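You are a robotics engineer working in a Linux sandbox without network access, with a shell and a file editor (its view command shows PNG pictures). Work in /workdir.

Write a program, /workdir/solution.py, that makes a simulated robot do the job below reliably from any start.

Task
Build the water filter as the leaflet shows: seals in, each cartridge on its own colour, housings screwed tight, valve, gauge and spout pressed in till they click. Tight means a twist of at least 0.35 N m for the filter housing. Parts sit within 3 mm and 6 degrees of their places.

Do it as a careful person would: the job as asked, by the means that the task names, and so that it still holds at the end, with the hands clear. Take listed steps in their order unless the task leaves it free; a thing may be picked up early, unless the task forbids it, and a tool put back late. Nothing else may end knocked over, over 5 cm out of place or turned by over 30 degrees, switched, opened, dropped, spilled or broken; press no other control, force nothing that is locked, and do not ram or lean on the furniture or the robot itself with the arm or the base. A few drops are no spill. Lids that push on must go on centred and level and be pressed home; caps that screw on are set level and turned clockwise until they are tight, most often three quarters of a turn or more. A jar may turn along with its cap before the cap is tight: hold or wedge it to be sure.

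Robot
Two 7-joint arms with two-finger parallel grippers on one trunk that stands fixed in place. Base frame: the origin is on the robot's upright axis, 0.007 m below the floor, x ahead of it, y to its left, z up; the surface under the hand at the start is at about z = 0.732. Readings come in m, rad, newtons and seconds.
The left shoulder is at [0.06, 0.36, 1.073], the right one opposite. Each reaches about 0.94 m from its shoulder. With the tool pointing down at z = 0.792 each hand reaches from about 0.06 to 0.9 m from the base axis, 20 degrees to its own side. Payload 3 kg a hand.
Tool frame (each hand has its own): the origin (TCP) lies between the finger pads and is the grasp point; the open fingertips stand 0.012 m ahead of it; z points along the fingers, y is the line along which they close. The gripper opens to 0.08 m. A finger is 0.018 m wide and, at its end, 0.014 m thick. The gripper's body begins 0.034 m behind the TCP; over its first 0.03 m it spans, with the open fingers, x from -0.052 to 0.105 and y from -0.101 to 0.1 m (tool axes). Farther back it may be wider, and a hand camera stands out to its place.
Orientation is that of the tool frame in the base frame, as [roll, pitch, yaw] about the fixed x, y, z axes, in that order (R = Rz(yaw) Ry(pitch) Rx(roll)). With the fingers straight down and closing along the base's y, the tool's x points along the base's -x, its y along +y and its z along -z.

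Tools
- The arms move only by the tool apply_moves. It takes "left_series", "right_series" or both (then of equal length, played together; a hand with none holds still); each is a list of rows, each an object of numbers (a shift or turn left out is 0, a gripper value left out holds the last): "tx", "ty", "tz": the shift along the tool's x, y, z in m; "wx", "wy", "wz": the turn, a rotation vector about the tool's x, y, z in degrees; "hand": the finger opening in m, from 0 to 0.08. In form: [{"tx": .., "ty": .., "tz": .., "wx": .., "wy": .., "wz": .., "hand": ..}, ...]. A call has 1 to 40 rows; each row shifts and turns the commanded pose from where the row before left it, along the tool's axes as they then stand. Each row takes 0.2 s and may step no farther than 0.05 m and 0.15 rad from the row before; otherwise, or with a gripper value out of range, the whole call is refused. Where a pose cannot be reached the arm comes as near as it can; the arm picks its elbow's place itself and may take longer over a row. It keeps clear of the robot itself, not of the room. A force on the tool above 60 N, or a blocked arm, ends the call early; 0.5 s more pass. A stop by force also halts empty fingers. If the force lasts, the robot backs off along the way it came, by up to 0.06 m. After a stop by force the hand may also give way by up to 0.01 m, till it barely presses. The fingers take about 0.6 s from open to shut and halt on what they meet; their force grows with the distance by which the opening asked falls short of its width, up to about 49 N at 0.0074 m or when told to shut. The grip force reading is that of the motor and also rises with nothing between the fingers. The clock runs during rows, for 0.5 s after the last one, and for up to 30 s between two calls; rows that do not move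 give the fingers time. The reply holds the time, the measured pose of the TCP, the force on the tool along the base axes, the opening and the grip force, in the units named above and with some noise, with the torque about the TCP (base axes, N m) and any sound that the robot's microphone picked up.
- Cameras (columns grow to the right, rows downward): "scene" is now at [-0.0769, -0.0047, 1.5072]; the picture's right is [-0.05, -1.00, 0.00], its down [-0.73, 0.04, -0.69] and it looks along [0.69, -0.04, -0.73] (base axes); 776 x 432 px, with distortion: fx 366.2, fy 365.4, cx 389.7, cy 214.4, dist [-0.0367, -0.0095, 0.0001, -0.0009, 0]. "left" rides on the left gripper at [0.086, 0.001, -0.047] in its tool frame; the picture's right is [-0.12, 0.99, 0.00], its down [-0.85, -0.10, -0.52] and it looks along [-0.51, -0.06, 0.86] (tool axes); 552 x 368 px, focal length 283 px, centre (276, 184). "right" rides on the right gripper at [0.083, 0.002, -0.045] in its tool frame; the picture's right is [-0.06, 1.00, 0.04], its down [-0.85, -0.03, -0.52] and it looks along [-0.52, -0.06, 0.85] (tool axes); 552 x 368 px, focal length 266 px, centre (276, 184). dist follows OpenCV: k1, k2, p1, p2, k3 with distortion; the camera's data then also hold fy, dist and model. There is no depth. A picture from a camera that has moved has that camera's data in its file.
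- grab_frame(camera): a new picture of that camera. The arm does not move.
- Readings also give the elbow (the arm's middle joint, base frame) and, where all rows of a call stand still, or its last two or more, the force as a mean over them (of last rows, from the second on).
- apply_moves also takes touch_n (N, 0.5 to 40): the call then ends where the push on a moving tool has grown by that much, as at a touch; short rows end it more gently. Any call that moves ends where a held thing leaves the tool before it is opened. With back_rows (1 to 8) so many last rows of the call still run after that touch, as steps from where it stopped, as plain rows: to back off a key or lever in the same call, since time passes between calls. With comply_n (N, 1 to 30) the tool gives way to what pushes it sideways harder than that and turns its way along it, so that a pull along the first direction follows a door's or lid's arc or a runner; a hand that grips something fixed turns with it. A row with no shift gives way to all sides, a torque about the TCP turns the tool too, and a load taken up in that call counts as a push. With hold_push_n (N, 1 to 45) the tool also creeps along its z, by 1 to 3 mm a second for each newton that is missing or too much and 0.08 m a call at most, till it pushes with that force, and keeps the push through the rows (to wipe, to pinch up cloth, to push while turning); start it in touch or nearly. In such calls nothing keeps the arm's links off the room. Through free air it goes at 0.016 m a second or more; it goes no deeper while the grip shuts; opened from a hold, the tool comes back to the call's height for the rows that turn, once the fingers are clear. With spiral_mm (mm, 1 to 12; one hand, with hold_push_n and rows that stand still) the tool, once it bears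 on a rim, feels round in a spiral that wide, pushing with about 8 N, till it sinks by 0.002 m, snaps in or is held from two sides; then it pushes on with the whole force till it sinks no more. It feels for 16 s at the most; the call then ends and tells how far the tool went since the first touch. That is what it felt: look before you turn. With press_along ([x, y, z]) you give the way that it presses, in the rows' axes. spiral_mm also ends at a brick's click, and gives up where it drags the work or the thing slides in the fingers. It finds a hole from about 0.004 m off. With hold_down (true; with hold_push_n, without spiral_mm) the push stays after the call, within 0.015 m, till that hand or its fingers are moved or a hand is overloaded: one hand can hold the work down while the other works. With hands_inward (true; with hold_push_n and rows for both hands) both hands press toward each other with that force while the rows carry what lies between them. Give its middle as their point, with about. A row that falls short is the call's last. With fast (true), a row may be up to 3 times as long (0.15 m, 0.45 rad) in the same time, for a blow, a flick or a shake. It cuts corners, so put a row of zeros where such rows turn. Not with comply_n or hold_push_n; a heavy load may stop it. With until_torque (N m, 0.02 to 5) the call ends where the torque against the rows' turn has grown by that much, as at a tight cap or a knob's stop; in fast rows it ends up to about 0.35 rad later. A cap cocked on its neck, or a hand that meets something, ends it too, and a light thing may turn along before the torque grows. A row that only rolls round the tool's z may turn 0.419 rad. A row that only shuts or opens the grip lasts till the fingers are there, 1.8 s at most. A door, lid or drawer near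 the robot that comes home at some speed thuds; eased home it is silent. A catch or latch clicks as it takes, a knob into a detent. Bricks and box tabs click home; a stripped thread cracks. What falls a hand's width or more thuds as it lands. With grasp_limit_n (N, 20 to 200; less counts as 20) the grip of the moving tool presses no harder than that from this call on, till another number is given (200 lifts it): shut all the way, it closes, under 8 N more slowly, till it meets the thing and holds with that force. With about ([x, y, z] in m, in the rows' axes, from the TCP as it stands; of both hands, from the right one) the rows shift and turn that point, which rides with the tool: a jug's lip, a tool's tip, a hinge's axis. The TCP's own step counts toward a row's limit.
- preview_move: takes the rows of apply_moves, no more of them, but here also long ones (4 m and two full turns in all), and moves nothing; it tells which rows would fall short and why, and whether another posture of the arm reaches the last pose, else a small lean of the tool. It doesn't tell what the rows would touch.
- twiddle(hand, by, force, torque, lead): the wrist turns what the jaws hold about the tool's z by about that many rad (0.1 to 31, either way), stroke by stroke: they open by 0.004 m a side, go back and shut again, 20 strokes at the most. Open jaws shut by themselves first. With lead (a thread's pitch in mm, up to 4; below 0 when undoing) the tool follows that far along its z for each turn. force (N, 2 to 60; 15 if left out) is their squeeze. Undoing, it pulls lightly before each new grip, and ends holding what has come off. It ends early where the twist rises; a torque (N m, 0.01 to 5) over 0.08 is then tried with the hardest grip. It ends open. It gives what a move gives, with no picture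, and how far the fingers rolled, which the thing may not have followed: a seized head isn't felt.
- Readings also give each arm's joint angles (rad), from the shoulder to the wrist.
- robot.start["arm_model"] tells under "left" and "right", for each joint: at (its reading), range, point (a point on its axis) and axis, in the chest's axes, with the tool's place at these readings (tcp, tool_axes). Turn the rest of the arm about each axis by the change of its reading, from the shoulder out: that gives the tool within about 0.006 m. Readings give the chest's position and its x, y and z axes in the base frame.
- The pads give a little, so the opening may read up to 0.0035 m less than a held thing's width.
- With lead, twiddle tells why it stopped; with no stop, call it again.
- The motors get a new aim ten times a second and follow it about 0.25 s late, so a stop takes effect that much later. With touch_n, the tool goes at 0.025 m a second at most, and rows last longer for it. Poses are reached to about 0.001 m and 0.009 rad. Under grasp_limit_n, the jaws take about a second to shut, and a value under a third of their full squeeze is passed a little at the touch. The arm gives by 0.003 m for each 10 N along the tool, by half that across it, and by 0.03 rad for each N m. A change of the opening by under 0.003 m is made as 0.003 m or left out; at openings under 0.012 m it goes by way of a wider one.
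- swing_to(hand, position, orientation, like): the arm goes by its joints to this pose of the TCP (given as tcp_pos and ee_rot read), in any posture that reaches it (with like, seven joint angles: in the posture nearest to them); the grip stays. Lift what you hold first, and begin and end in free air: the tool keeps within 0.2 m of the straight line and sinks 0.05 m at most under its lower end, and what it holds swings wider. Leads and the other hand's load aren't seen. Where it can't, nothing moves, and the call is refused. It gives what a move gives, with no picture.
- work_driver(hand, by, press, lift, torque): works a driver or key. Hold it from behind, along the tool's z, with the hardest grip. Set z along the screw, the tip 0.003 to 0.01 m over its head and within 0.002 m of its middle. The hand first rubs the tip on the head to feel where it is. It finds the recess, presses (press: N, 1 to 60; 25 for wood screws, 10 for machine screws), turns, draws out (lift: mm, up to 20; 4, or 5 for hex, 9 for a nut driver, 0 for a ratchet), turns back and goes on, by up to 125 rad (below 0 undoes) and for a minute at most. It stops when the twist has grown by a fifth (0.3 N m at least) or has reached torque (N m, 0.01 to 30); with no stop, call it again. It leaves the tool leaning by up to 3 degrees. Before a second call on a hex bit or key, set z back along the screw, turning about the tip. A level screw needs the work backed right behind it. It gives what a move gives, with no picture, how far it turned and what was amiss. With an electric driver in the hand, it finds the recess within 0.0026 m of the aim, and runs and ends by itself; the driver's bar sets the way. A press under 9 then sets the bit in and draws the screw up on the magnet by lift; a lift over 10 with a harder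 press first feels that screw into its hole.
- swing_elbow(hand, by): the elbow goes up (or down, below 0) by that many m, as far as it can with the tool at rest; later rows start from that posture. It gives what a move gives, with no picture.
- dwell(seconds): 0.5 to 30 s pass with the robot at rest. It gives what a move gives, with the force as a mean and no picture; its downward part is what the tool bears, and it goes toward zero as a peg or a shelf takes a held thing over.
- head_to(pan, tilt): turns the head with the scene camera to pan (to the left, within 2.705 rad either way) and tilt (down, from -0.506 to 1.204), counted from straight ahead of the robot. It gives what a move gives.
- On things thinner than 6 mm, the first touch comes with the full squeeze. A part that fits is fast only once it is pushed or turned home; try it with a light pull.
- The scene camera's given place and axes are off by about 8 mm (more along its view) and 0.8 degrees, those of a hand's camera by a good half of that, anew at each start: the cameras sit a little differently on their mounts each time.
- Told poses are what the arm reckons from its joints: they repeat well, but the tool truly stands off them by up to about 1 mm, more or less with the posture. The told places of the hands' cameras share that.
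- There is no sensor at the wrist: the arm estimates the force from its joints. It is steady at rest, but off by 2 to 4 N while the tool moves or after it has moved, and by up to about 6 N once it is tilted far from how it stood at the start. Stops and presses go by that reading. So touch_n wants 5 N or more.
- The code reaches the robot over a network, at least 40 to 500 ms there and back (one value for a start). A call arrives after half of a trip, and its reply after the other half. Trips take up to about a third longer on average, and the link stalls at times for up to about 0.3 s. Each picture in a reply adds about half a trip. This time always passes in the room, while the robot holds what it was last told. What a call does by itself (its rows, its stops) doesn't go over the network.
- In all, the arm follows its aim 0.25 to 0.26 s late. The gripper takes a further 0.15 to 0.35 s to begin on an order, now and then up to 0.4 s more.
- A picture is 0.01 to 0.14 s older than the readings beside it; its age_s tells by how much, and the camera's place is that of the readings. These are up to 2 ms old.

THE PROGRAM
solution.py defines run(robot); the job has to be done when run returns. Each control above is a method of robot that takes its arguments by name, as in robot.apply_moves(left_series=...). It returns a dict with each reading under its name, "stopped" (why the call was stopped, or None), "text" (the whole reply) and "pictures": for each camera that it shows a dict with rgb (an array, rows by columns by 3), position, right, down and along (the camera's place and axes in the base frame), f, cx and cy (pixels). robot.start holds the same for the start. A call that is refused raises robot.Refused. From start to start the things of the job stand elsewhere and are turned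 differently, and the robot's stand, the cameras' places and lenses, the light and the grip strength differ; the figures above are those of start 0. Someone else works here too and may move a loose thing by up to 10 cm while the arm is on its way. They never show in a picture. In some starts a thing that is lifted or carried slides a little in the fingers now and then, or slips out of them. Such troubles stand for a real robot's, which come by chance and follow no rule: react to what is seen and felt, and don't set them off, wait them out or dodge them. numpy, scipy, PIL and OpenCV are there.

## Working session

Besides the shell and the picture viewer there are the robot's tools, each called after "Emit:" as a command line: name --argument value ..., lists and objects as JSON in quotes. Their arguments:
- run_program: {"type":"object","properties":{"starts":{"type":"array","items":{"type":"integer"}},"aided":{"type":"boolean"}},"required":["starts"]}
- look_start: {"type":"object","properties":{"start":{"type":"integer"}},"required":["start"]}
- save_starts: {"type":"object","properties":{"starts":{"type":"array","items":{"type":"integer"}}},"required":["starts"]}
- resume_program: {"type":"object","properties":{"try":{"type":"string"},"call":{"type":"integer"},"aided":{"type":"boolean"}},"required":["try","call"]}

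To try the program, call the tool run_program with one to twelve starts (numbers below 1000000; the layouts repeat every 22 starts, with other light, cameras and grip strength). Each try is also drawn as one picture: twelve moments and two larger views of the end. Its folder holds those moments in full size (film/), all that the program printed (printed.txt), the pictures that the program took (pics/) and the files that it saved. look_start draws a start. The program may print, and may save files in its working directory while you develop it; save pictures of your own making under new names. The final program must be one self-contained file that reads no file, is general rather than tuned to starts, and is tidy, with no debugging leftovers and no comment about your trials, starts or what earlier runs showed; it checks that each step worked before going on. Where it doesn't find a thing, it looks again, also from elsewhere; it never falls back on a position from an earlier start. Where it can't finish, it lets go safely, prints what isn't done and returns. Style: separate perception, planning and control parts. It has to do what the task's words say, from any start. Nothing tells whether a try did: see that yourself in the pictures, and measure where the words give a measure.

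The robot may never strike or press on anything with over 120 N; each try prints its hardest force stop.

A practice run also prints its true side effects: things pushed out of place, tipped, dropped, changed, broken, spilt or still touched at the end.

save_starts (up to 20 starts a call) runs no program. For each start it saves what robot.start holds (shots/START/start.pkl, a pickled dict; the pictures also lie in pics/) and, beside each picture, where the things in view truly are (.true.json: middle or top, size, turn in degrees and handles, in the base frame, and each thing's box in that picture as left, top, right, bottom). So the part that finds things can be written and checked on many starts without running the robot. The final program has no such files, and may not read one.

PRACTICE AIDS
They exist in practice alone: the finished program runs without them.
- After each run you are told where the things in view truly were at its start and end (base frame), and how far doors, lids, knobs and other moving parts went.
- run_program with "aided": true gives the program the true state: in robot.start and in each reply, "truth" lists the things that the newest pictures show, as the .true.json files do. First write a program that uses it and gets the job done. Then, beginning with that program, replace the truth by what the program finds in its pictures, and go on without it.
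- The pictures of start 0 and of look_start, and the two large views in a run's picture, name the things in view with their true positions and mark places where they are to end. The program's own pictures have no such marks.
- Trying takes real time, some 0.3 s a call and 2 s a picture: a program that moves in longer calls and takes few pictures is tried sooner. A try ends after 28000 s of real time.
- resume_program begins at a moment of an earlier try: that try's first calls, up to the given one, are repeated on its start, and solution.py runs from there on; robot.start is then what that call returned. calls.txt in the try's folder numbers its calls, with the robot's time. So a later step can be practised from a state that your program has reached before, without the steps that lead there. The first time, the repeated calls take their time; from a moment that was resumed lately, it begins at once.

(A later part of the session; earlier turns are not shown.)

```bash
cd /workdir && cat src/v_skills.py && cat dev/b6.py
```

```text
PRESS_GRASP = replace(FINGERTIPS, frame=raised(FINGERTIPS.frame, 4 * MM))
CAP_GRASPS = [grasp for grasp in HOUSING.grasps if grasp.tilt < DEG]
STROKE, FREE_TURN = 4.3, 11.0
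SNUG, TIGHT = 0.45, 0.7
HANDLE, SPOUT_PORT = (next(seat for seat in SEATS if seat.kind is kind) for kind in (HOUSING, SPOUT))
TRIALS = 8


class Handler:
    """Takes, moves and leaves things."""

    def __init__(self, robot):
        self.rig, self.world = Rig(robot), World(NOMINAL_TABLE)
        self.planner = Planner(self.world, self.rig.limbs)
        self.tactician, self.mover = Tactician(self.planner), Mover(self.rig, self.planner)
        self.scout = Scout(self.rig, self.tactician, self.mover)

    def come_to(self, thing, hold, opening):
        """Brings the open hand before a thing and looks at it; gives the hold's poses for where it truly is."""
        self.rig.grip(hold.hand, opening)
        self.mover.go(hold.hand, hold.joints[0], hold.tools[0], hold.joints)
        expected = thing.pose
        self.scout.refresh(thing, [self.scout.view(hold.hand)])
        return thing.pose @ inverse(expected) @ hold.tools

    def close_on(self, thing, hold, tool):
        rig, hand = self.rig, hold.hand
        rig.limbs[hand].grasp = hold.grasp
        if rig.line(hand, backed(tool, 0.04), tool, touch_n=FEEL):
            rig.feel(hand, tool)
        if gap(rig.limbs[hand].tool, tool)[0] > 4 * MM:
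            raise Failure(f"the fingers met something on their way to the {thing.kind.name}")
        if not -4 * MM < rig.grip(hand, 0) - hold.grasp.width < 3 * MM:
            raise Failure(f"the {thing.kind.name} is not properly between the fingers")

    def let_go(self, hand):
        limb = self.rig.limbs[hand]
        opening = max(limb.grasp.release, limb.opening + 6 * MM)
        limb.load = limb.grasp = None
        if limb.opening > EMPTY:
            self.rig.grip(hand, opening)
        self.rig.line(hand, backed(limb.tool, APPROACH))

    def take(self, thing, hold):
        tools = self.come_to(thing, hold, hold.grasp.opening)
        self.close_on(thing, hold, raised(tools[1], -hold.grasp.sink))
        self.rig.limbs[hold.hand].load = thing
        if self.rig.line(hold.hand, tools[2], step=0.015):
            raise Failure(f"the {thing.kind.name} did not come along")

    def set_down(self, hold):
        self.mover.go(hold.hand, hold.joints[2], hold.tools[2], hold.joints)
        self.rig.feel(hold.hand, raised(hold.tools[1], 8 * MM), BUMP)
        self.rig.feel(hold.hand, raised(hold.tools[1], -1 * MM), step=2 * MM)
        self.let_go(hold.hand)

    def free_hands(self):
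        """Lets go of what is gripped where it stands, and sets down what is carried."""
        for hand, limb in self.rig.limbs.items():
            if limb.load:
                height = limb.load.kind.lowest(limb.load.pose) - self.world.table
                self.rig.line(hand, raised(limb.tool, np.clip(0.15 - height, 0, 0.11)), step=0.02)
                hold = self.tactician.detour(limb.load, [limb.grasp], only(hand), 0.0)
                if hold:
                    self.set_down(hold)
                else:
                    self.rig.feel(hand, raised(limb.tool, -height - 0.11))
            if limb.grasp:
                self.let_go(hand)

    def draw_base(self, handle, seats):
        """Moves the base by a handle if the work at some seats is hard to reach; tells whether it did."""
        hold = self.tactician.drag(handle, seats)
        if hold:
            base, limb = self.world.base, self.rig.limbs[hold.hand]
            tools = self.come_to(base, hold, hold.grasp.release)
            self.close_on(handle, hold, tools[1])
            start = limb.tool
            self.rig.line(hold.hand, *raised(tools[1:-1], 4 * MM), tools[-2], step=8 * MM)
            end = limb.tool @ inverse(start) @ base.pose
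            self.world.move_base(flat_pose(*place(end)[:2], self.world.table, bearing(end[:3, 0])))
            self.let_go(hold.hand)
            self.scout.refresh(base, self.scout.circle_base())
        return bool(hold)


class Builder(Handler):
    """Puts the filter together."""

    def __init__(self, robot):
        super().__init__(robot)
        self.parts, self.done, self.screwed, self.clicked = {}, [], set(), set()
        self.latest, self.loosened = None, False

    def choose(self, seat, reluctance):
        """A loose part for a seat, the hold to take it in, and the hold to set it down in if it has to be taken anew.

        Where the tall spout keeps the hands from another fitting, it is stood loosely in its port ahead of time.
        """
        loose = self.world.loose(seat.kind)
        if seat.kind is HOUSING:
            loose.sort(key=lambda thing: -self.tactician.taking(thing).costs.min())
        loose.sort(key=lambda thing: seat.distance(self.world.base, thing) > 0.06)
        for thing in loose:
            self.latest = thing
            if seat.kind in FITTINGS and not self.scout.relocate(thing):
                raise Failure(f"the {seat.name} is not where it was")
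            hold, detour = self.tactician.pick(thing, seat, reluctance)
            if hold:
                return thing, hold, detour
        if loose and seat.kind in (VALVE, GAUGE) and SPOUT_PORT not in self.parts:
            self.set_in(self.fetch(SPOUT_PORT), SPOUT_PORT)
            return self.choose(seat, reluctance)
        raise Failure(f"no {seat.kind.name} can be {'taken' if loose else 'seen'}")

    def fetch(self, seat):
        """Gets a part into a hand that can set it into the seat, and gives that hand."""
        for detours in range(4):
            thing, hold, detour = self.choose(seat, DETOUR * detours)
            self.take(thing, hold)
            if not detour:
                return hold.hand
            self.set_down(detour)
        raise Failure(f"the {seat.kind.name} cannot be got into a useful hold")

    def bring_over(self, hand, seat):
        """Carries a part over its seat; gives its turn about the seat's axis, and whether the other hand watches."""
        limb = self.rig.limbs[hand]
        for _ in range(3):
            hold = self.tactician.seating(limb.load, seat, [limb.grasp]).best(only(hand))
            if not hold:
                break
            spin = inverse(seat.frame(self.world.base, seat.loose)) @ hold.frame
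            self.mover.go(hand, hold.joints[2], hold.tools[2], hold.joints)
            watched = self.scout.watch(hold, seat)
            self.scout.measure_load(hand, watched)
            shift, turn = gap(hold.grasp.frame, limb.grasp.frame)
            if shift < 5 * MM and turn < 8 * DEG:
                return spin, watched
        raise Failure(f"the {seat.kind.name} has slid too far in the fingers")

    def line_up(self, hand, seat, spin, watched):
        """Brings a part's foot straight over the mouth of its seat. A seal, being limp, may hang as it does."""
        limb, base, start = self.rig.limbs[hand], self.world.base, self.world.base.pose
        for _ in range(4):
            spin = pose(axes=(inverse(base.pose) @ limb.load.pose)[:3, :3]) if seat.kind is SEAL else spin
            heights = (max(self.height(limb.load), seat.mouth + 5 * MM), seat.mouth + 5 * MM)
            aims = [self.rig.aim_for(hand, seat.frame(base, height) @ spin @ limb.grasp.frame) for height in heights]
            if self.rig.line(hand, *aims, touch_n=BUMP) and self.rig.feel(hand, aims[1], BUMP):
                raise Failure(f"the {seat.kind.name} met something on its way down")
            self.scout.measure_load(hand, watched)
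            if gap(start, base.pose)[0] > 10 * MM:
                raise Failure(f"the base moves away under the {seat.kind.name}")
            miss = inverse(seat.frame(base, heights[1]) @ spin) @ limb.load.pose
            if norm(miss[:2, 3]) < 1 * MM and (seat.kind is SEAL or angle_between(miss[:3, 2], EZ) < 2 * DEG):
                break

    def height(self, part):
        return part.pose[2, 3] - self.world.base.pose[2, 3]

    def finger_room(self, hand):
        """How far a hand may sink before its fingers come close to the collars."""
        limb = self.rig.limbs[hand]
        balls = carried(limb.tool, finger_balls(limb.opening))
        return (balls[:, 2] - balls[:, 3]).min() - self.world.table - COLLAR_TOP - 2 * MM

    def set_in(self, hand, seat):
        """Sets the part that a hand holds loosely into its seat."""
        rig, part = self.rig, self.rig.limbs[hand].load
        spin, watched = self.bring_over(hand, seat)
        depth = seat.loose + (3 * MM if seat.kind in FITTINGS else -8 * MM)
        along_pads = unit(np.cross(EZ, (spin @ rig.limbs[hand].grasp.frame)[:3, 1]))
        for offset in mm(0, 0, 2.5, -2.5, 5, -5):
            self.line_up(hand, seat, shifted(spin, offset * along_pads), watched)
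            above = rig.aims[hand]
            rig.feel(hand, raised(above, max(depth - self.height(part), -self.finger_room(hand))), step=1.5 * MM)
            if self.height(part) > seat.inside:
                rig.feel_for_hole(hand, 3 * MM)
            if self.height(part) < seat.inside and norm(place(rig.limbs[hand].tool - above)[:2]) < 4.5 * MM:
                self.parts[seat] = part
                rig.limbs[hand].load = None
                self.world.mount(part)
                return self.let_go(hand)
            rig.line(hand, above)
            self.scout.measure_load(hand, watched)
        raise Failure(f"the {seat.name} does not go in")

    def put_home(self, part, seat, height):
        part.pose = seat.frame(self.world.base, height) @ turned(EZ, -self.twist(part))
        self.world.mount(part)

    def twist(self, part):
        """The turn that would bring a part in line with the base."""
        return angle_about(EZ, part.pose[:3, 0], self.world.base.pose[:3, 0])

    def check_seated(self, part, seat):
        self.put_home(part, seat, seat.home)
        self.scout.inspect(part, seat)
        if self.height(part) - seat.home > 3.5 * MM:
            raise Failure(f"the {seat.name} sits too high")
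        self.put_home(part, seat, seat.home)

    def centre_seal(self, hand, above):
        """Closes the fingers to a seal's width just over its collar, which pushes it off the rim."""
        self.rig.line(hand, above)
        self.rig.grip(hand, 76 * MM)
        self.rig.line(hand, raised(above, -1 * MM - self.finger_room(hand)), step=3 * MM)
        self.rig.grip(hand, 58 * MM)
        self.rig.grip(hand, 64 * MM)
        self.rig.line(hand, above)
        self.rig.grip(hand, PRESS_GRASP.opening)

    def press_seal(self, seal, seat):
        """Pushes a seal down with both fingertips, crosswise by turns, till they have met the floor twice running."""
        top, floored = seat.mouth + 3 * MM, 0
        self.put_home(seal, seat, top)
        hold, _ = self.tactician.stroke(seal, np.pi / 2, [PRESS_GRASP])
        tools = self.come_to(self.world.base, hold, PRESS_GRASP.opening)[1:-1]
        limb = self.rig.limbs[hold.hand]
        for way, force in zip([tools[:1]] + [tools, tools[::-1]] * 3, (25, 25, 32, 36, 36, 36, 36)):
            self.rig.line(hold.hand, *way)
            bottom = raised(way[-1], seat.home - top)
            self.rig.press(hold.hand, bottom, force)
            short = limb.tool[2, 3] - bottom[2, 3]
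            floored = floored + 1 if short < 2 * MM else 0
            if floored == 2:
                break
            if short > 8 * MM:
                self.centre_seal(hold.hand, way[-1])
        self.rig.line(hold.hand, way[-1], backed(way[-1], APPROACH))
        if floored < 2:
            raise Failure("the seal does not go down")

    def tighten(self, hand, seat, room, eyes):
        """Turns a gripped housing on slowly, bearing down on it so that the base stays put.

        It is tight once the twist has stopped it twice running, or once the base turns along even so.
        Tells whether that came about within the room that the wrist has.
        """
        snug = False
        while room > 0.1:
            self.rig.bear_down(hand, 18)
            angle, step, torque = (0.2, 0.025, TIGHT) if snug else (0.6, 0.05, SNUG)
            rolled, stopped = self.rig.roll(hand, min(room, angle), step, until_torque=torque)
            if self.scout.base_turn(eyes, seat, rolled) > 4 * DEG or stopped and snug:
                return True
            room, snug = room - max(rolled, step), stopped
        return False

    def screw(self, housing, seat):
        """Turns a housing down its thread, stroke by stroke, till it is tight."""
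        rig, lean = self.rig, housing.pose[:3, 2] * (1, 1, 0)
        self.put_home(housing, seat, np.clip(self.height(housing), seat.home, seat.loose))
        hold, stroke = self.tactician.stroke(housing, -STROKE, CAP_GRASPS)
        hand, stroke = hold.hand, -stroke
        start = self.come_to(self.world.base, hold, hold.grasp.release)[1]
        eyes = [hand] + [other(hand)] * self.scout.watch(hold, seat)
        if norm(lean) > 4.5 * DEG:
            self.close_on(housing, hold, shifted(start, HOUSING_HEIGHT * lean))
            rig.line(hand, raised(start, 5 * MM), start, step=3 * MM)
        else:
            self.close_on(housing, hold, start)
        free = FREE_TURN * (seat not in self.screwed)
        self.screwed.add(seat)
        for _ in range(int(2 * FREE_TURN / stroke) + 2):
            if free > 0.1:
                rig.bear_down(hand, 6)
                rolled, stopped = rig.roll(hand, free / np.ceil(free / stroke), until_torque=TIGHT)
                free = 0.0 if stopped else free - rolled
            elif self.tighten(hand, seat, stroke, eyes):
                return self.let_go(hand)
            rig.grip(hand, hold.grasp.release)
            level = max(rig.limbs[hand].tool[2, 3], (seat.frame(self.world.base, seat.home) @ hold.grasp.frame)[2, 3])
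            rolled = (angle_about(-EZ, start[:3, 0], rig.aims[hand][:3, 0]) + 1) % (2 * np.pi) - 1
            rig.line(hand, raised(start, level - start[2, 3]) @ turned(EZ, rolled))
            rig.roll(hand, -rolled)
            rig.grip(hand, 0)
        raise Failure("the housing does not come tight")

    def press_fitting(self, part, seat):
        """Turns a fitting in its port, stroke by stroke, till it faces as in the leaflet, and presses it home."""
        self.put_home(part, seat, seat.loose)
        for _ in range(12):
            self.scout.inspect(part, seat)
            self.put_home(part, seat, seat.loose)
            twist = self.twist(part)
            hold, angle = self.tactician.stroke(part, twist, part.kind.grasps)
            tools = self.come_to(self.world.base, hold, hold.grasp.release)
            self.close_on(part, hold, tools[1])
            self.rig.line(hold.hand, *tools[2:-1])
            part.pose = part.pose @ turned(EZ, angle)
            self.world.mount(part)
            if abs(twist) < 8 * DEG and angle == twist:
                if not self.rig.press_till_click(hold.hand):
                    raise Failure(f"the {seat.name} did not click")
                self.clicked.add(seat)
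                return self.let_go(hold.hand)
            self.let_go(hold.hand)
        raise Failure(f"the {seat.name} cannot be turned the right way")

    def make_reachable(self, seat):
        """Moves the base where the work is hard to reach: by a collar or a port at first, later by the middle housing."""
        kinds = FITTINGS if seat.kind in FITTINGS else (HOUSING,)
        seats = [ahead for ahead in SEATS if ahead.kind in kinds and ahead not in self.done]
        if HANDLE not in self.done:
            self.draw_base(self.world.base, seats)
        else:
            self.loosened |= self.draw_base(self.parts[HANDLE], seats)
        if self.loosened:
            self.screw(self.parts[HANDLE], HANDLE)
            self.loosened = False

    def fill(self, seat):
        self.make_reachable(seat)
        if seat not in self.parts:
            self.set_in(self.fetch(seat), seat)
        part = self.parts[seat]
        if seat.kind is SEAL:
            self.press_seal(part, seat)
        elif seat.kind is HOUSING:
            self.screw(part, seat)
        elif seat.kind in FITTINGS and seat not in self.clicked:
            self.press_fitting(part, seat)
        self.check_seated(part, seat)

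    def recover(self, seat):
        self.free_hands()
        self.world.mounted.pop(self.parts.pop(seat, None), None)
        part = self.scout.review((self.latest or self.world.base).middle, seat)
        if part:
            self.parts[seat] = part
            self.world.mount(part)

    def attempt(self, seat):
        for trial in range(TRIALS):
            try:
                if trial:
                    self.recover(seat)
                return self.fill(seat)
            except Failure as failure:
                print(f"{seat.name}: {failure}")
        raise Failure(f"the {seat.name} could not be fitted")

    def build(self):
        self.scout.take_stock()
        for seat in SEATS:
            self.attempt(seat)
            self.done.append(seat)

    def withdraw(self):
        self.free_hands()
        for hand in HANDS * 2:
            self.mover.park(hand)


def run(robot):
    builder = Builder(robot)
    for step in (builder.build, builder.withdraw):
        try:
            step()
        except Failure as failure:
            print(f"Stopped: {failure}.")
    undone = [seat.name for seat in SEATS if seat not in builder.done]
    print(f"Not done: {', '.join(undone)}." if undone else "The water filter is built.")
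import os; os.environ['LIB']='1'
exec(open('/workdir/dev/b5.py').read())
OFF=np.array([-3.6,-2.2,-.8,.8,2.2,3.6]); WT=np.array([.3,.3,1,-.6,-.4]); SAT=.12; PRI=.004; N=2500
STAGES=((1,1.6),(.35,1.3),(.14,1),(.05,1))
exec(os.environ.get('SET',''))
def sheen(thing,moves,views,others,width):
    met,count=np.zeros(len(moves)),0
    for view in views:
        eye=place(view.pose); line=outline(thing,eye,5*MM,others)
        metal=line.sides==COLOURS.index('metal'); keep=(metal[:,0]!=metal[:,1])&view.shows(line.points)
        line,metal=line[keep],metal[keep]
        if len(line.points):
            outward=unit(np.cross(line.tangents,line.points-eye))*np.where(metal[:,1:],1,-1)
            points=apply(moves,np.vstack(line.points[:,None]+OFF[:,None]*width*MM*outward[:,None]))
            light=sample(np.log(view.tone[...,0]+.1),view.project(points)[0]).reshape(len(moves),-1,len(OFF))
            met+=(np.tanh(np.abs(np.diff(light))/SAT)@WT).sum(1); count+=len(line.points)
    return met/(count+40)
def anneal(thing,frame,doubt,views,others):
    random,first,best=np.random.default_rng(0),thing.pose,np.zeros((1,6))
    for scale,width in STAGES:
        ch=np.vstack([best,random.choice(best,N)+random.normal(size=(N,6))*doubt*scale])
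        frames=frame@pose(ch[:,:3],rotation(ch[:,3:]))@inverse(frame)@first
        s=sheen(thing,frames@inverse(thing.pose),views,others,width)-PRI*((ch/doubt)**2).sum(1)
        o=np.argsort(-s); best=ch[o[:25]]; thing.pose=frames[o[0]]
    return s[o[0]]
if not os.environ.get('LIB2'):
  E=[]
  for run,h,G,steps in C:
    out=[]
    for W in WRONG[::int(os.environ.get('SKIP',1))]:
        sc,l,V=scene(h,steps[int(os.environ.get('K',1))],G@inverse(W))
        s0=sheen(l.load,np.eye(4)[None],V,sc.world.things,1)[0]
        s=anneal(l.load,l.tool,np.r_[mm(4,.4,4),.3*DEG,8*DEG,1*DEG],V,sc.world.things)
        e=place(G@inverse(l.tool)@l.load.pose)*1e3; E.append(e); out.append('%5.1f %4.1f %4.1f'%tuple(e)+' %2.0f>%2.0f'%(s0*100,s*100))
    print(run[:3]+run[9:].rjust(3),'A' if G[0,0]<0 else 'F',' |'.join(out),flush=True)
  E=np.abs(np.reshape(E,(len(C),-1,3))); print('x>2.5:',(E[...,0]>2.5).sum(0),'x>6:',(E[...,0]>6).sum(0),'z>3',(E[...,2]>3).sum(0),np.median(E,(0,1)))
```

```bash
cd /workdir && cat src/h_search.py && cat dev/b5.py && cat dev/ed.py && cat dev/c3.py
```

```text
PROBES = 32
COCKED = [np.eye(4), *pose(axes=rotation(8 * DEG * heading(circle(8))))]
UNLIKELY, DOUBTFUL, LIKELY, CERTAIN = 0.05, 0.14, 0.28, 0.5


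def score_of(pair):
    return pair[0]


class Grid:
    """Square cells over a part of the table."""

    def __init__(self, low, high, step):
        self.low, self.step = np.array(low[:2]), step
        self.shape = tuple(int(count) + 1 for count in (np.array(high[:2]) - self.low) / step)

    def cells(self, points):
        cells = np.clip(np.round((points[..., :2] - self.low) / self.step), 0, np.array(self.shape) - 1).astype(int)
        return cells[..., 0], cells[..., 1]

    def points(self, height):
        x, y = np.indices(self.shape) * self.step + self.low[:, None, None]
        return np.stack([x, y, np.full(self.shape, height)], -1)


def leaflet_probes():
    """Points on both sides of the foot and of the two flanks of a leaflet's board."""
    along, up = np.linspace(-0.19, 0.19, 16)[:, None] * EX, np.linspace(0.023, 0.207, 9)[:, None] * EZ
    return [("paper", 2.0, apply(BOARD, along + 0.023 * EZ), apply(BOARD, along) - 0.018 * EY)] + [
        ("paper", 1.0, apply(BOARD, up + side * 0.195 * EX), apply(BOARD, up + side * 0.225 * EX)) for side in (-1, 1)]


@cache
def probes(kind, rest):
    """For each colour of a resting thing: its weight, points within it and points just beside it."""
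    if kind is LEAFLET:
        return leaflet_probes()
    frame, half = kind.rests[rest], kind.reach + 3 * kind.grain
    cells, solids = Grid((-half, -half), (half, half), kind.grain / 3).points(0), Thing(kind, frame).looks
    tops, feet = (np.array([side - side * solid.first_hit(apply(inverse(frame), cells + side * EZ), -side * frame[2, :3])
                            for solid in solids]) for side in (1, -1))
    uppermost = np.where(np.isfinite(tops.max(0)), tops.argmax(0), -1)
    groups = []
    for colour in sorted({solid.colour for solid in solids}):
        patch = np.isin(uppermost, [index for index, solid in enumerate(solids) if solid.colour == colour])
        depth = ndimage.distance_transform_edt(patch)
        if depth.max() < 2:
            continue
        distance, nearest = ndimage.distance_transform_edt(~patch, return_indices=True)
        sets = []
        for zone in (depth >= min(depth.max(), 2), (distance >= 3) & (distance <= 5)):
            chosen = np.random.default_rng(0).permutation(np.argwhere(zone))[:PROBES].T
            owners = tuple(nearest[:, chosen[0], chosen[1]])
            top, foot = (heights[(uppermost[owners], *owners)] for heights in (tops, feet))
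            shares = np.resize((0.95, 0.5, 0.95, 0.25), len(top))
            sets.append(cells[tuple(chosen)] + (foot + shares * (top - foot))[:, None] * EZ)
        groups.append((colour, patch.sum() ** 0.25, *sets))
    return groups


class Search:
    """Looks over a part of the table for resting things, by the colours that all views agree on."""

    def __init__(self, views, world, low, high):
        self.views, self.world, self.low, self.high = views, world, low, high
        self.scenes = [view.scene(world.things) for view in views]

    def layers(self, grid, colour, height, alone=False):
        """For each view, how much it shows a colour at each cell of a level grid and whether it shows the cell at all.

        Nothing shows before a known thing that may look the same.
        """
        points = grid.points(height).astype(np.float32)
        distinct = ~np.isin(COLOURS, ("paper", colour, "white" if colour in ("table", "paper", "metal") else ""))
        distinct[COLOURS.index("table")] = True
        for view, (depths, behind) in zip(self.views, self.scenes):
            flat = view.flattened(np.dstack([view.colours[colour], depths * distinct[behind]]), grid, height)
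            ahead = points @ view.pose[:3, 2].astype(np.float32) - np.float32(place(view.pose) @ view.pose[:3, 2])
            yield flat[..., 0], flat[..., 1] > np.maximum(ahead - 0.006, 8 if alone else 0.01)

    def agreement(self, grid, colour, height):
        values, seen = map(np.array, zip(*self.layers(grid, colour, height)))
        count = seen.sum(0, dtype=np.float32)
        if colour == "table":
            value = (values * seen).max(0) * ramp(count, -0.5, min(len(self.views), 2))
        else:
            value = np.exp((np.log(values + 0.08) * seen).sum(0) / np.maximum(count, 1)) - 0.08
        trust = count / (count + 0.7)
        return np.dstack([value * trust, trust])

    def candidates(self, kind, rests):
        """The likeliest poses of a kind, among the given ways in which it may rest."""
        grid, found = Grid(self.low, self.high, kind.grain), []
        rim, (lines, columns) = int(1.5 * kind.reach / grid.step) + 5, grid.shape

        @cache
        def layer(colour, level):
            return np.pad(self.agreement(grid, colour, self.world.table + 2 * grid.step * level), ((rim,), (rim,), (0,)))

        def mean(colour, points, yaw, unseen):
            total = np.zeros(grid.shape + (2,), np.float32)
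            for line, column, level in np.round(points @ about(EZ, yaw).T / grid.step / (1, 1, 2) + (rim, rim, 0)).astype(int):
                total += layer(colour, level)[line:line + lines, column:column + columns]
            return (total[..., 0] + unseen * 0.15 * len(points)) / (total[..., 1] + 0.15 * len(points))

        on_top = ramp(mean("table", 1.4 * kind.reach * heading(circle(PROBES)), 0, 0), *((0, 0.25) if kind is LEAFLET else (0.2, 0.65)))
        for index in rests:
            rest = kind.rests[index]
            yaws = circle(1 if kind.round and abs(rest[2, 2]) > 0.99 else min(int(3 * kind.reach / grid.step), 72))
            groups = probes(kind, index)
            scores = np.array([sum(weight * np.log(np.maximum(mean(colour, inner, yaw, 0) - mean(colour, outer, yaw, 0.3), 0) + 0.1)
                                   for colour, weight, inner, outer in groups) for yaw in yaws], np.float32)
            scores = (np.exp(scores / sum(group[1] for group in groups)) - 0.1) * on_top
            apart = int(0.6 * kind.reach / grid.step) | 1
            tops = ndimage.maximum_filter(scores, (len(yaws) // 4 | 1, apart, apart), mode=("wrap", "nearest", "nearest"))
            peaks = np.argwhere((scores == tops) & (scores > 0.06))
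            for rank, peak in enumerate(sorted(map(tuple, peaks), key=lambda peak: -scores[peak])[:20]):
                frame = flat_pose(*(grid.low + grid.step * np.array(peak[1:])), self.world.table, yaws[peak[0]]) @ rest
                found.append((scores[peak] / (3 + rank + 2 * index), scores[peak], Thing(kind, frame)))
        return [guess[1:] for guess in sorted(found, key=score_of, reverse=True)]

    def sift(self, guesses):
        """Of the first guesses those that stand clear of the known things, each slid into place, the best first."""
        known = self.world.things
        free = itertools.islice((guess for guess in guesses if not any(map(guess[1].overlaps, known))), 20)
        found = [(score if thing.kind is LEAFLET else score ** 0.5 * slide(thing, self.views, known, thing.kind.reach / 20, (8, 8, 0)),
                  thing) for score, thing in free]
        return sorted(found, key=score_of, reverse=True)

    def best(self, guesses, **doubt):
        """Fits the first guesses, and gives the best with its credit."""
        known, best = self.world.things, (0.0, 0.0, None)
        for score, thing in guesses[:5]:
            reach = min(0.2 * thing.kind.reach, 0.025)
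            for share in (1, 0.5):
                fit_resting(thing, self.views, known, share * reach, shift=1.5 * reach / MM, **doubt)
            if not any(map(thing.overlaps, known)):
                trust = credit(thing, self.views, known)
                best = max(best, (trust * np.sqrt(score), trust, thing), key=score_of)
            if best[1] > CERTAIN:
                break
        return best[1:]

    def find(self, kind):
        """The best supported resting thing of a kind that is not known yet, with its credit."""
        result = self.best(self.sift(self.candidates(kind, range(min(kind.usual, len(kind.rests))))))
        if result[0] < LIKELY and len(kind.rests) > kind.usual:
            trust, thing = self.best(self.sift(self.candidates(kind, range(kind.usual, len(kind.rests)))))
            result = max(result, (0.6 * trust, thing), key=score_of)
        return result

    def in_block(self):
        """The spout as it stands in its block, with its credit, which counts double since chrome shows faintly."""
        frames = [frame for block in self.world.all_of(BLOCK) for frame in block.pose @ SPOUT_IN_BLOCK]
        trust, spout = self.best([(1, Thing(SPOUT, frame)) for frame in frames], tilt=3)
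        return 2 * trust, spout

    def patches(self, kind, count):
        """The points in space round which the views agree best on a kind's most telling colour."""
        grid, balls = Grid(self.low, self.high, 3 * MM), kind.mark.balls()
        size = (balls[:, :3].std(0).max() + balls[:, 3].mean() / 2) / grid.step
        volume = np.dstack([self.agreement(grid, kind.mark.colour, self.world.table + level * grid.step)[..., 0] for level in range(34)])
        volume = ndimage.gaussian_filter(volume ** 2, size, mode="constant") - ndimage.gaussian_filter(volume ** 2, 2 * size)
        peaks = np.argwhere((volume == ndimage.maximum_filter(volume, 9)) & (volume > 0.1 * volume.max()))
        return [(*grid.low, self.world.table) + grid.step * peak for peak in peaks[np.argsort(-volume[tuple(peaks.T)])[:count]]]

    def settle(self, things):
        """Fits guesses that may lie any way, and gives the best with its credit."""
        known, found = self.world.things, [(0.0, None)]
        for thing in things:
            for share in (0.2, 0.1):
                fit([Unknown(thing, 5, 20)], self.views, known, share * thing.kind.reach)
            if thing.kind.lowest(thing.pose) > self.world.table - 3 * MM and not any(map(thing.overlaps, known)):
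                found.append((credit(thing, self.views, known), thing))
        return max(found, key=score_of)

    def tumbled(self, kind):
        """The best supported thing of a kind in any pose, lying on or leaning against something, with its credit."""
        turns, guesses = pose(axes=Rotation.random(200 if kind.round else 600, random_state=0).as_matrix()), []
        if len(kind.solids) == 1:
            turns = turns[turns[:, 2, 2] > 0]
        for point, turn in itertools.product(self.patches(kind, 2), turns):
            thing = Thing(kind, pose(point) @ turn @ pose(-kind.mark.balls()[:, :3].mean(0)))
            if -8 * MM < kind.lowest(thing.pose) - self.world.table < COLLAR_TOP + 8 * MM:
                guesses.append((slide(thing, self.views, self.world.things, kind.reach / 14, (2, 2, 2)), thing))
        trust, best = self.settle(thing for _, thing in sorted(guesses, key=score_of, reverse=True)[:20])
        shakes = pose(kind.middle, rotation(np.random.default_rng(0).normal(0, (0.15, 0.15, 0.6), (12, 3)))) @ pose(-kind.middle)
        return max((trust, best), self.settle(Thing(kind, best.pose @ shake) for shake in shakes if best), key=score_of)

    def in_seat(self, seat):
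        """The part that best fits the views in a seat, at any depth, turned any way or cocked, with its credit."""
        known, kind, found = self.world.things, seat.kind, []
        heights = spread((seat.loose - seat.home) / 2, 5 * MM) + (seat.loose + seat.home) / 2
        for height, turn in itertools.product(heights, COCKED if kind is HOUSING else turned(EZ, circle(1 if kind.round else 12))):
            part = Thing(kind, seat.frame(self.world.base, height) @ turn)
            fit([on_table(part, 1.5, 20, 6, 8)], self.views, known)
            found.append((credit(part, self.views, known) * (kind is SEAL or seat.holds(self.world.base, part, 2)), part))
        return max(found, key=score_of)

    def clutter(self):
        """Where something stands that has no model."""
        grid = Grid(self.low, self.high, 5 * MM)
        shares = []
        for colour in ("table", "paper"):
            values, seen = map(np.array, zip(*self.layers(grid, colour, self.world.table + 0.03, alone=True)))
            shares.append(((values * seen).sum(0) + 0.2 * (colour == "table")) / (seen.sum(0) + 0.2))
        taken, points = shares[0] < 0.55, grid.points(self.world.table + 0.015)
        for thing in self.world.things:
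            taken &= thing.kind.distance(apply(inverse(thing.pose), points)) > 0.014
        taken = ndimage.binary_opening(ndimage.binary_closing(taken, iterations=2), iterations=3)
        wide = ndimage.binary_opening(taken, iterations=13)
        tall = ndimage.binary_opening(taken & (shares[1] > 0.3), iterations=7)
        return Clutter(grid, {0.04: taken & ~wide, 0.14: tall})


class Clutter:
    """Upright blocks of given heights over cells of a grid."""

    def __init__(self, grid, blocks):
        self.grid = grid
        self.gaps = {height: ndimage.distance_transform_edt(~cells) * grid.step - 8 * MM
                     for height, cells in blocks.items() if cells.any()}

    def distance(self, points, height):
        cells = self.grid.cells(points)
        return np.min([np.maximum(gaps[cells], height - top) for top, gaps in self.gaps.items()], axis=0, initial=np.inf)
"""spout in hand: cases with the true grasp; tip errors (spout axes) after measure_load from wrong assumptions"""
exec(open('/workdir/dev/c3.py').read())
import re
_logf=open('/dev/null','w')
RUNS='032_start24 033_start22 033_start25 034_start7 037_start5 038_start6 038_start8 038_start10 038_start31 039_start11 039_start14 039_start20 039_start12 039_start17'.split()
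F='/workdir/data/spout_cases.pkl'
if not os.path.exists(F):
    C=[]
    for run in RUNS:
        R=records(run); S=states(run); n=0; calls=[]
        for l in open(f'/workdir/runs/{run}/log.txt'):
            m=re.match(r'(\d+) ',l); n=int(m[1]) if m else n
            if 'load slid' in l: calls.append(n)
        hold=lambda n:[h for h in HANDS if S[n]['limbs'][h][3] is not None and S[n]['things'][S[n]['limbs'][h][3]][0]=='spout']
        g=next(n for n in sorted(S) if hold(n)); h=hold(g)[0]
        t=next(t for i in range(g,0,-1) if R[i][0]=='grab_frame' for t in R[i][2]['truth'] if 'spout' in t['name'])
        P=flat_pose(*t['centre'],t['yaw']*DEG)@turned(EY,3*DEG)@pose(-mm(27.7,0,78)); G=inverse(P)@S[g]['limbs'][h][1]
        y=np.sign(G[1,1])*EY; G=pose(place(G)*(1,0,1),rotation(np.cross(G[:3,1],y))@G[:3,:3])
        steps=[]
        for n in [n for n in calls if n>g][:2]:
            watched=R[n-1][0]=='grab_frame'; b,V=views_at(run,n,range(n-watched,n+1)); l=b.rig.limbs[h]; w=b.world
            steps.append(dict(n=n,tool=l.tool,opening=l.opening,table=w.table,things=[(t.kind.name,t.pose,t in w.mounted) for t in w.things if t is not l.load],views=[(v.picture,(v.camera.mount,v.camera.pose,v.camera.grey),v.balls) for v in V]))
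        C.append((run,h,G,steps))
    pickle.dump(C,open(F,'wb'))
C=pickle.load(open(F,'rb')); K={k.name:k for k in [BASE,LEAFLET,UNSEEN,*STOCK]}
exec(open('/workdir/src/u_scout.py').read()); exec(os.environ.get('PRE',''))
def scene(h,s,G):
    w=World(s['table']); w.things=[Thing(K[k],p) for k,p,m in s['things']]
    for t,(k,p,m) in zip(w.things,s['things']):
        if m: w.mount(t)
    l=Limb(None,None,None,s['opening'],Thing(SPOUT,None),Grasp(G,.009,.027)); l.put(s['tool']); w.things.append(l.load)
    V=[View(p,Camera(*c),b) for p,c,b in s['views']]; sc=Scout.__new__(Scout); sc.world=w
    class Rg: limbs={h:l}
    sc.rig=Rg; sc.view=lambda c: V[-1] if c==h else V[0]
    return sc,l,V
WRONG=[np.eye(4),pose(mm(5,0,0)),pose(mm(0,0,-5)),turned(EY,4*DEG),turned(EY,-10*DEG),pose(mm(-3,0,-3))@turned(EY,8*DEG)]
if __name__=='x' and not os.environ.get('LIB'):
    E=[]
    for run,h,G,steps in C:
        out=[]
        for W in WRONG:
            g=G@inverse(W)
            for s in steps+steps[-1:]:
                sc,l,V=scene(h,s,g)
                try: sc.measure_load(h,len(V)>1)
                except Failure: pass
                g=l.grasp.frame
            e=place(G@inverse(g))*1e3; E.append(e); out.append('%5.1f %4.1f %4.1f'%tuple(e))
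        print(run.ljust(12),'A' if G[0,0]<0 else 'F',len(V),' |'.join(out),flush=True)
    E=np.abs(np.reshape(E,(len(C),-1,3))); print('x>2.5:',(E[...,0]>2.5).sum(0),'x>6:',(E[...,0]>6).sum(0),'z>3',(E[...,2]>3).sum(0))
def sub(f,a,b,n=1):
    import glob
    f=glob.glob('/workdir/src/'+f+'_*.py')[0] if len(f)==1 else f
    s=open(f).read(); assert s.count(a)>=1,(f,a); assert n==0 or s.count(a)==n,(f,a,s.count(a)); open(f,'w').write(s.replace(a,b))
def cut(f,a,b,new):
    """replaces from the start of a up to the start of b"""
    import glob
    f=glob.glob('/workdir/src/'+f+'_*.py')[0] if len(f)==1 else f
    s=open(f).read(); assert s.count(a)==1,(f,a,s.count(a)); i=s.index(a); j=s.index(b,i+1) if b else len(s); open(f,'w').write(s[:i]+new+s[j:])
import sys; __name__='x'; A=sys.argv[1:]
exec(open('/workdir/dev/replay.py').read())
def views_of(run):
    R=records(run); start=decode(R[0][2])
    class Rb: pass
    rb=Rb(); rb.start=start; rig=Rig(rb); w=World(.73); sc=Scout(rig,Tactician(Planner(w,rig.limbs)),None); out={}
    for i,(n,k,r) in enumerate(R[1:],1):
        if isinstance(r,str): continue
        if n=='grab_frame':
            rig.picture=lambda c: decode(r)['pictures'][c]; v=sc.view(k['camera']); v.truth=r.get('truth',[]); v.hand=k['camera']; out[i]=v
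        else: rig.note(r)
    for c in sc.cameras.values(): c.grey=table_colour([v for v in list(out.values())[:10] if v.camera is c],.725)
    return sc,out
def true_base(v):
    t=[t for t in v.truth if 'base' in t['name']]
    return t and flat_pose(*t[0]['centre'][:2],t[0]['foot_top_z'][0],t[0]['yaw']*DEG)

class REC: n=0; truth=[]
from functools import lru_cache
records=lru_cache(4)(records)
@lru_cache(8)
def states(run): return pickle.load(open((glob.glob(f'/workdir/runs/{run}*/states.pkl')+[f'/workdir/data/states/{run}.pkl'])[0],'rb'))
def load_state(run,n,loose=False):
    """A builder as it was after call n, on a replay that goes on from there."""
    global REC,_logf
    S=states(run)[n]; rp=Replay(run); _logf=sys.stdout if os.environ.get('V') else open('/tmp/replay.txt','a'); REC=Rec(rp); b=Builder(REC); rp.i=REC.n=n
    w=b.world; w.table=S['table']; w.extent=None if S['extent'] is None else Delaunay(S['extent'])
    K={k.name:k for k in [BASE,LEAFLET,UNSEEN,*STOCK]}
    w.things=[Thing(K[k],p) for k,p,m in S['things']]
    for t,(k,p,m) in zip(w.things,S['things']):
        if m: w.mount(t)
    if S['clutter']:
        g=Grid((0,0),(1,1),.1); g.__dict__=S['clutter'][0]; w.clutter=Clutter(g,{}); w.clutter.gaps={k:v.astype(float) for k,v in S['clutter'][1].items()}
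    for h,c in b.scout.cameras.items(): c.pose,c.grey=S['cams'][h]
    b.rig.aims=dict(S['aims']); b.parts={SEATS[s]:w.things[t] for s,t in S['parts'].items() if t is not None}
    b.rig.reply=next(r[2] for r in rp.R[n::-1] if r[0]!='grab_frame' and not isinstance(r[2],str))
    for h,l in b.rig.limbs.items():
        l.joints,l.tool,l.opening,i,g=S['limbs'][h]; l.load=None if i is None else w.things[i]; l.grasp=g and Grasp(**{k:g[k] for k in ('frame','width','opening','cost')})
    return b
def views_at(run,n,calls):
    b=load_state(run,n); R=records(run); out=[]
    for i in calls:
        if R[i][0]=='grab_frame':
            bb=load_state(run,i-1); bb.scout.cameras=b.scout.cameras; v=bb.scout.view(R[i][1]['camera']); v.truth=R[i][2].get('truth',[]); v.n=i; out.append(v)
    return load_state(run,n),out
```

```bash
cd /workdir && cat dev/hooks.py && cat dev/q1.py && cat dev/b1.sh && ls runs* 2>/dev/null | tail -20; ls; df -h /workdir | tail -1
```

```text
hook(Scout,'refresh',lambda s,b,r,t,views,**k: log('   refresh',t.kind.name,'moved',(t.middle-apply(b,t.kind.middle))*1e3,'%.1fdeg'%(gap(b,t.pose)[1]/DEG),'sup %.2f like %.2f'%(support(t,views,s.world.things),likeness(t,views,s.world.things)),rel(s.world.mounted[t]) if t in s.world.mounted else '',tr(t)),lambda s,t,*a,**k:t.pose)
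def _ml(s,b,views,hand,*a,**k):
    l=s.rig.limbs[hand]; w=s.world
    if views: log('   load slid',rel(inverse(l.grasp.frame)@b),'in base',rel(inverse(w.base.pose)@l.load.pose),'sup',np.array([[support(t,[v],w.things) for v in views] for t in (l.load,w.base)]).ravel(),'d',np.array([norm(place(v.pose)-place(l.load.pose)) for v in views]),tr(l.load),'| base',tr(w.base)[8:])
hook(Scout,'measure_load',_ml,lambda s,hand,*a,**k:s.rig.limbs[hand].grasp.frame)
hook(Scout,'calibrate',lambda s,b,r,*a: log('   cams',[rel(c.pose) for c in s.cameras.values()],'table %.4f'%s.world.table,tr(s.world.base)))
hook(Search,'best',lambda s,b,r,*a,**k: r and r[1] and log('   found',r[1].kind.name,'%.2f'%r[0],r[1].middle*1e3))
hook(Builder,'fill',None,lambda s,seat: log('=====',seat.name))
hook(Tactician,'pick',lambda s,b,r,*a: log('   pick',[h and '%s tilt %.0f w%.0f cost %.1f'%(h.hand,h.grasp.tilt/DEG,h.grasp.width*1e3,h.cost) for h in r]))
hook(Scout,'relocate',lambda s,b,r,t,*a: log('   relocate',t.kind.name,'moved',(t.middle-apply(b,t.kind.middle))*1e3,'%.1fdeg'%(gap(b,t.pose)[1]/DEG),tr(t)),lambda s,t,*a,**k:t.pose)
hook(Tactician,'stroke',lambda s,b,r,t,turn,*a: r and log('   stroke %.2f of %.2f %s tilt %.0f w%.0f cost %.1f'%(r[1],turn,r[0].hand,r[0].grasp.tilt/DEG,r[0].grasp.width*1e3,r[0].cost)))
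hook(Search,'in_seat',lambda s,b,r,t: log('   in_seat %.2f'%r[0],rel(inverse(s.world.base.pose)@r[1].pose),tr(r[1])))
def draw(v,things,focus,others,r=200,span=.06):
    sc=float(np.clip(r/(span*v.focal/norm(focus-place(v.pose))),1,8)); c=v.project(focus)[0]; c=np.clip(c,0,[552,368])
    M=np.array([[sc,0,r-sc*c[0]],[0,sc,r-sc*c[1]]]); im=cv2.warpAffine(np.clip(v.rgb/v.camera.grey*95,0,255).astype(np.uint8)[...,::-1].copy(),M,(2*r,2*r),flags=cv2.INTER_CUBIC)
    for t in things:
        l=outline(t,place(v.pose),span/25,others); l=l[v.shows(l.points)]
        for p in v.project(l.points)[0]@M[:,:2].T+M[:,2]:
            x,y=int(round(p[0])),int(round(p[1]))
            if 0<=x<2*r and 0<=y<2*r: im[y:y+2,x:x+2]=(0,255,0)
    cv2.putText(im,str(REC.n),(4,18),0,.6,(0,255,255),2); return im
SHEET=[]; DRAW=[int(x) for x in os.environ.get('DRAW','').split(',') if x]
def show(views,things,focus,others):
    if REC.n in DRAW:
        SHEET.extend(draw(v,things,focus,others,span=float(os.environ.get('SPAN',.06))) for v in views[:4]); L=SHEET+[SHEET[0]*0]*(-len(SHEET)%4 if len(SHEET)>4 else 0)
        cv2.imwrite('/workdir/dev/a.png',np.vstack([np.hstack(L[i:i+4]) for i in range(0,len(L),4)]))
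hook(Scout,'measure_load',lambda s,b,v,hand,*a,**k: v and show(v,[s.rig.limbs[hand].load,s.world.base],place(s.rig.limbs[hand].load.pose),s.world.things))
hook(Scout,'refresh',lambda s,b,r,t,views,**k: (t.kind is not BASE or os.environ.get('BASE')) and show(views,[t,s.world.base],t.middle,s.world.things))
if hasattr(Scout,'feel_table'): hook(Scout,'feel_table',lambda s,b,r: log('   table %.4f -> %.4f'%(b,s.world.table)),lambda s:s.world.table)
from worlds import *
for n in map(int,sys.argv[1:]):
    w,P=world(n); T=Tactician(P); out=[]; t0=time.time(); done=[]
    for i,seat in enumerate(SEATS):
        seats=[s for s in SEATS[i:] if s.kind in (FITTINGS if i>8 else (HOUSING,))]
        if i in(0,9,10,11): out.append('H%.1f'%T.hardship(w.base.pose[None],seats)[0])
        h=T.drag(done[6] if i>6 else w.base,seats)
        if h:
          f=h.tools[-2]@inverse(h.tools[1])@w.base.pose; g=gap(f,w.base.pose); w.move_base(f); out.append('DRAG%d %.0f/%.0f c%.1f ->%.1f'%(i,g[0]*1e3,g[1]/DEG,h.cost,T.hardship(f[None],seats)[0]))
        ts=[t for t in w.all_of(seat.kind) if t not in done]
        for t in sorted(ts,key=lambda t:-T.taking(t).costs.min()) if seat.kind is HOUSING else ts:
            h,D=T.pick(t,seat,0)
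            if h: break
        s=f"{seat.kind.name[:2]}:"+(f"{h.hand[0]}{np.degrees(h.grasp.tilt):.0f}/{(D or h).cost:.1f}" if h else f"X")+'D'*bool(D)
        t.pose=seat.frame(w.base,seat.home); done.append(t); w.mount(t)
        if t.kind is HOUSING:
            try: h,ang=T.stroke(t,-4.3,[g for g in t.kind.grasps if g.tilt<.01]); s+=f"[{-ang:.1f}/{h.cost:.1f}]" if h.cost>1.1 else ''
            except Failure: s+='[X]'
        if t.kind in FITTINGS or t.kind is HOUSING or not h or h.cost>1.5: out.append(s)
    print(n,' '.join(out),'t%.0f'%(time.time()-t0),flush=True)
import resource; print('peak MB',resource.getrusage(resource.RUSAGE_SELF).ru_maxrss/1024)
export OMP_NUM_THREADS=1; cd /workdir
python dev/b1.py 0 1 2 3 4 5 6 7 8 9 033_start23 033_start25 033_start22 > /tmp/o1.txt 2>&1 &
python dev/b1.py 10 11 12 13 14 15 16 17 18 19 20 21 032_start24 033_start26 > /tmp/o2.txt 2>&1; wait; cat /tmp/o1.txt /tmp/o2.txt
033_start26
034_start16
034_start7
036_start9
037_start5
037_start9
038_start10
038_start13
038_start19
038_start31
038_start6
038_start8
039_start11
039_start12
039_start14
039_start15
039_start17
039_start19
039_start20
039_start21
data
dev
pics
runs
shots
solution.py
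src
start0
/dev/vda        252G  5.4G   76G   7% /
```

```bash
cd /workdir && grep -H "pick.*w10\|pick.*w9 " runs/03*/log.txt | cut -c1-170 | head -50; cat dev/worlds.py; grep -c "left the tool\|slipped" runs/03[2-9]*/log.txt
```

```text
runs/031_start0/log.txt:   pick ['right tilt 0 w9 cost 0.2', None]
runs/031_start4/log.txt:   pick ['right tilt 0 w9 cost 0.1', None]
runs/032_start24/log.txt:   pick ['right tilt 78 w10 cost 1.5', 'right tilt 78 w10 cost 10.8']
runs/032_start24/log.txt:   pick ['right tilt 0 w9 cost 1.1', None]
runs/033_start22/log.txt:   pick ['right tilt 0 w9 cost 0.3', None]
runs/033_start23/log.txt:   pick ['right tilt 78 w10 cost 1.3', 'right tilt 78 w10 cost 10.8']
runs/033_start25/log.txt:   pick ['right tilt 0 w9 cost 0.5', None]
runs/034_start7/log.txt:   pick ['right tilt 30 w9 cost 0.8', None]
runs/037_start5/log.txt:   pick ['right tilt 0 w9 cost 0.3', None]
runs/038_start10/log.txt:   pick ['right tilt 0 w9 cost 0.2', None]
runs/038_start31/log.txt:   pick ['right tilt 15 w9 cost 0.6', None]
runs/038_start6/log.txt:   pick ['right tilt 0 w9 cost 0.1', None]
runs/038_start8/log.txt:   pick ['left tilt 105 w10 cost 1.8', 'left tilt 105 w10 cost 12.4']
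runs/038_start8/log.txt:   pick ['right tilt 0 w9 cost 0.4', None]
runs/039_start11/log.txt:   pick ['right tilt 0 w9 cost 0.2', None]
runs/039_start12/log.txt:   pick ['right tilt 15 w9 cost 0.6', None]
runs/039_start12/log.txt:   pick ['right tilt 90 w9 cost 9.2', None]
runs/039_start12/log.txt:   pick ['right tilt 73 w9 cost 8.8', None]
runs/039_start12/log.txt:   pick ['right tilt 73 w9 cost 7.1', None]
runs/039_start14/log.txt:   pick ['right tilt 0 w9 cost 0.1', None]
runs/039_start17/log.txt:   pick ['right tilt 120 w10 cost 3.1', 'right tilt 120 w10 cost 13.1']
runs/039_start17/log.txt:   pick ['right tilt 42 w9 cost 1.9', None]
runs/039_start20/log.txt:   pick ['right tilt 0 w9 cost 0.3', None]
from vis import *
KINDS={k.name:k for k in [BASE,SEAL,HOUSING,VALVE,GAUGE,SPOUT,BLOCK,REST,LEAFLET,*CARTRIDGES.values()]}
def world(n):
    d=pickle.load(open(f'/workdir/data/w{n}.pkl','rb')); w=World(d['table']); w.things=[Thing(KINDS[k],p) for k,p in d['things']]
    w.clutter=Clutter(Grid((.22,-.95),(1.2,.95),.005),{}); w.clutter.gaps=d['gaps']
    limbs={h:Limb(Arm(d['start'],h),np.array(d['start'][h+'_joint angles']),None,.08) for h in HANDS}
    P=Planner(w,limbs); w.mark_extent()
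    for h,l in limbs.items(): l.joints=P.rest_posture(h); l.tool=l.arm.tool(l.joints)
    return w,P
if __name__=='__main__':
  for n in map(int,sys.argv[1:]):
    d,cams,views=survey(n); w=World(.727); lo,hi=(.22,-.95),(1.2,.95)
    s,base=Search(views,w,lo,hi).find(BASE,2,height=12)
    for r in (15,5): fit([on_table(base,15,8,12,.2)]+[Unknown(cams[h],3,.3) for h in HANDS],views,[],r*MM)
    w.table=base.pose[2,3]; w.things.append(base)
    for kind in (LEAFLET,BLOCK,SEAL,SEAL,SEAL,REST,HOUSING,HOUSING,HOUSING,*CARTRIDGES.values(),VALVE,GAUGE,SPOUT,LEAFLET):
        S=Search(views,w,*((lo,hi) if kind is LEAFLET else ((.25,-.72),(1.05,.65))))
        if kind is SPOUT: s,t=S.best([(1,Thing(SPOUT,w.all_of(BLOCK)[0].pose@f)) for f in SPOUT_IN_BLOCK],tilt=3)
        else: s,t=S.find(kind,12 if 'black' in kind.name else 5)
        if t is not None and (kind is not LEAFLET or s>.28): w.things.append(t)
    w.clutter=Search(views,w,lo,hi).clutter()
    pickle.dump(dict(table=w.table,things=[(t.kind.name,t.pose) for t in w.things],gaps=w.clutter.gaps,start=d['start']),open(f'/workdir/data/w{n}.pkl','wb'))
runs/032_start22/log.txt:0
runs/032_start23/log.txt:0
runs/032_start24/log.txt:0
runs/033_start22/log.txt:0
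runs/033_start23/log.txt:0
runs/033_start25/log.txt:0
runs/033_start26/log.txt:0
runs/034_start16/log.txt:2
runs/034_start7/log.txt:4
runs/037_start5/log.txt:0
runs/037_start9/log.txt:0
runs/038_start10/log.txt:0
runs/038_start13/log.txt:0
runs/038_start19/log.txt:0
runs/038_start31/log.txt:2
runs/038_start6/log.txt:0
runs/038_start8/log.txt:4
runs/039_start11/log.txt:0
runs/039_start12/log.txt:0
runs/039_start14/log.txt:0
runs/039_start15/log.txt:2
runs/039_start17/log.txt:4
runs/039_start19/log.txt:0
runs/039_start20/log.txt:0
runs/039_start21/log.txt:0
```

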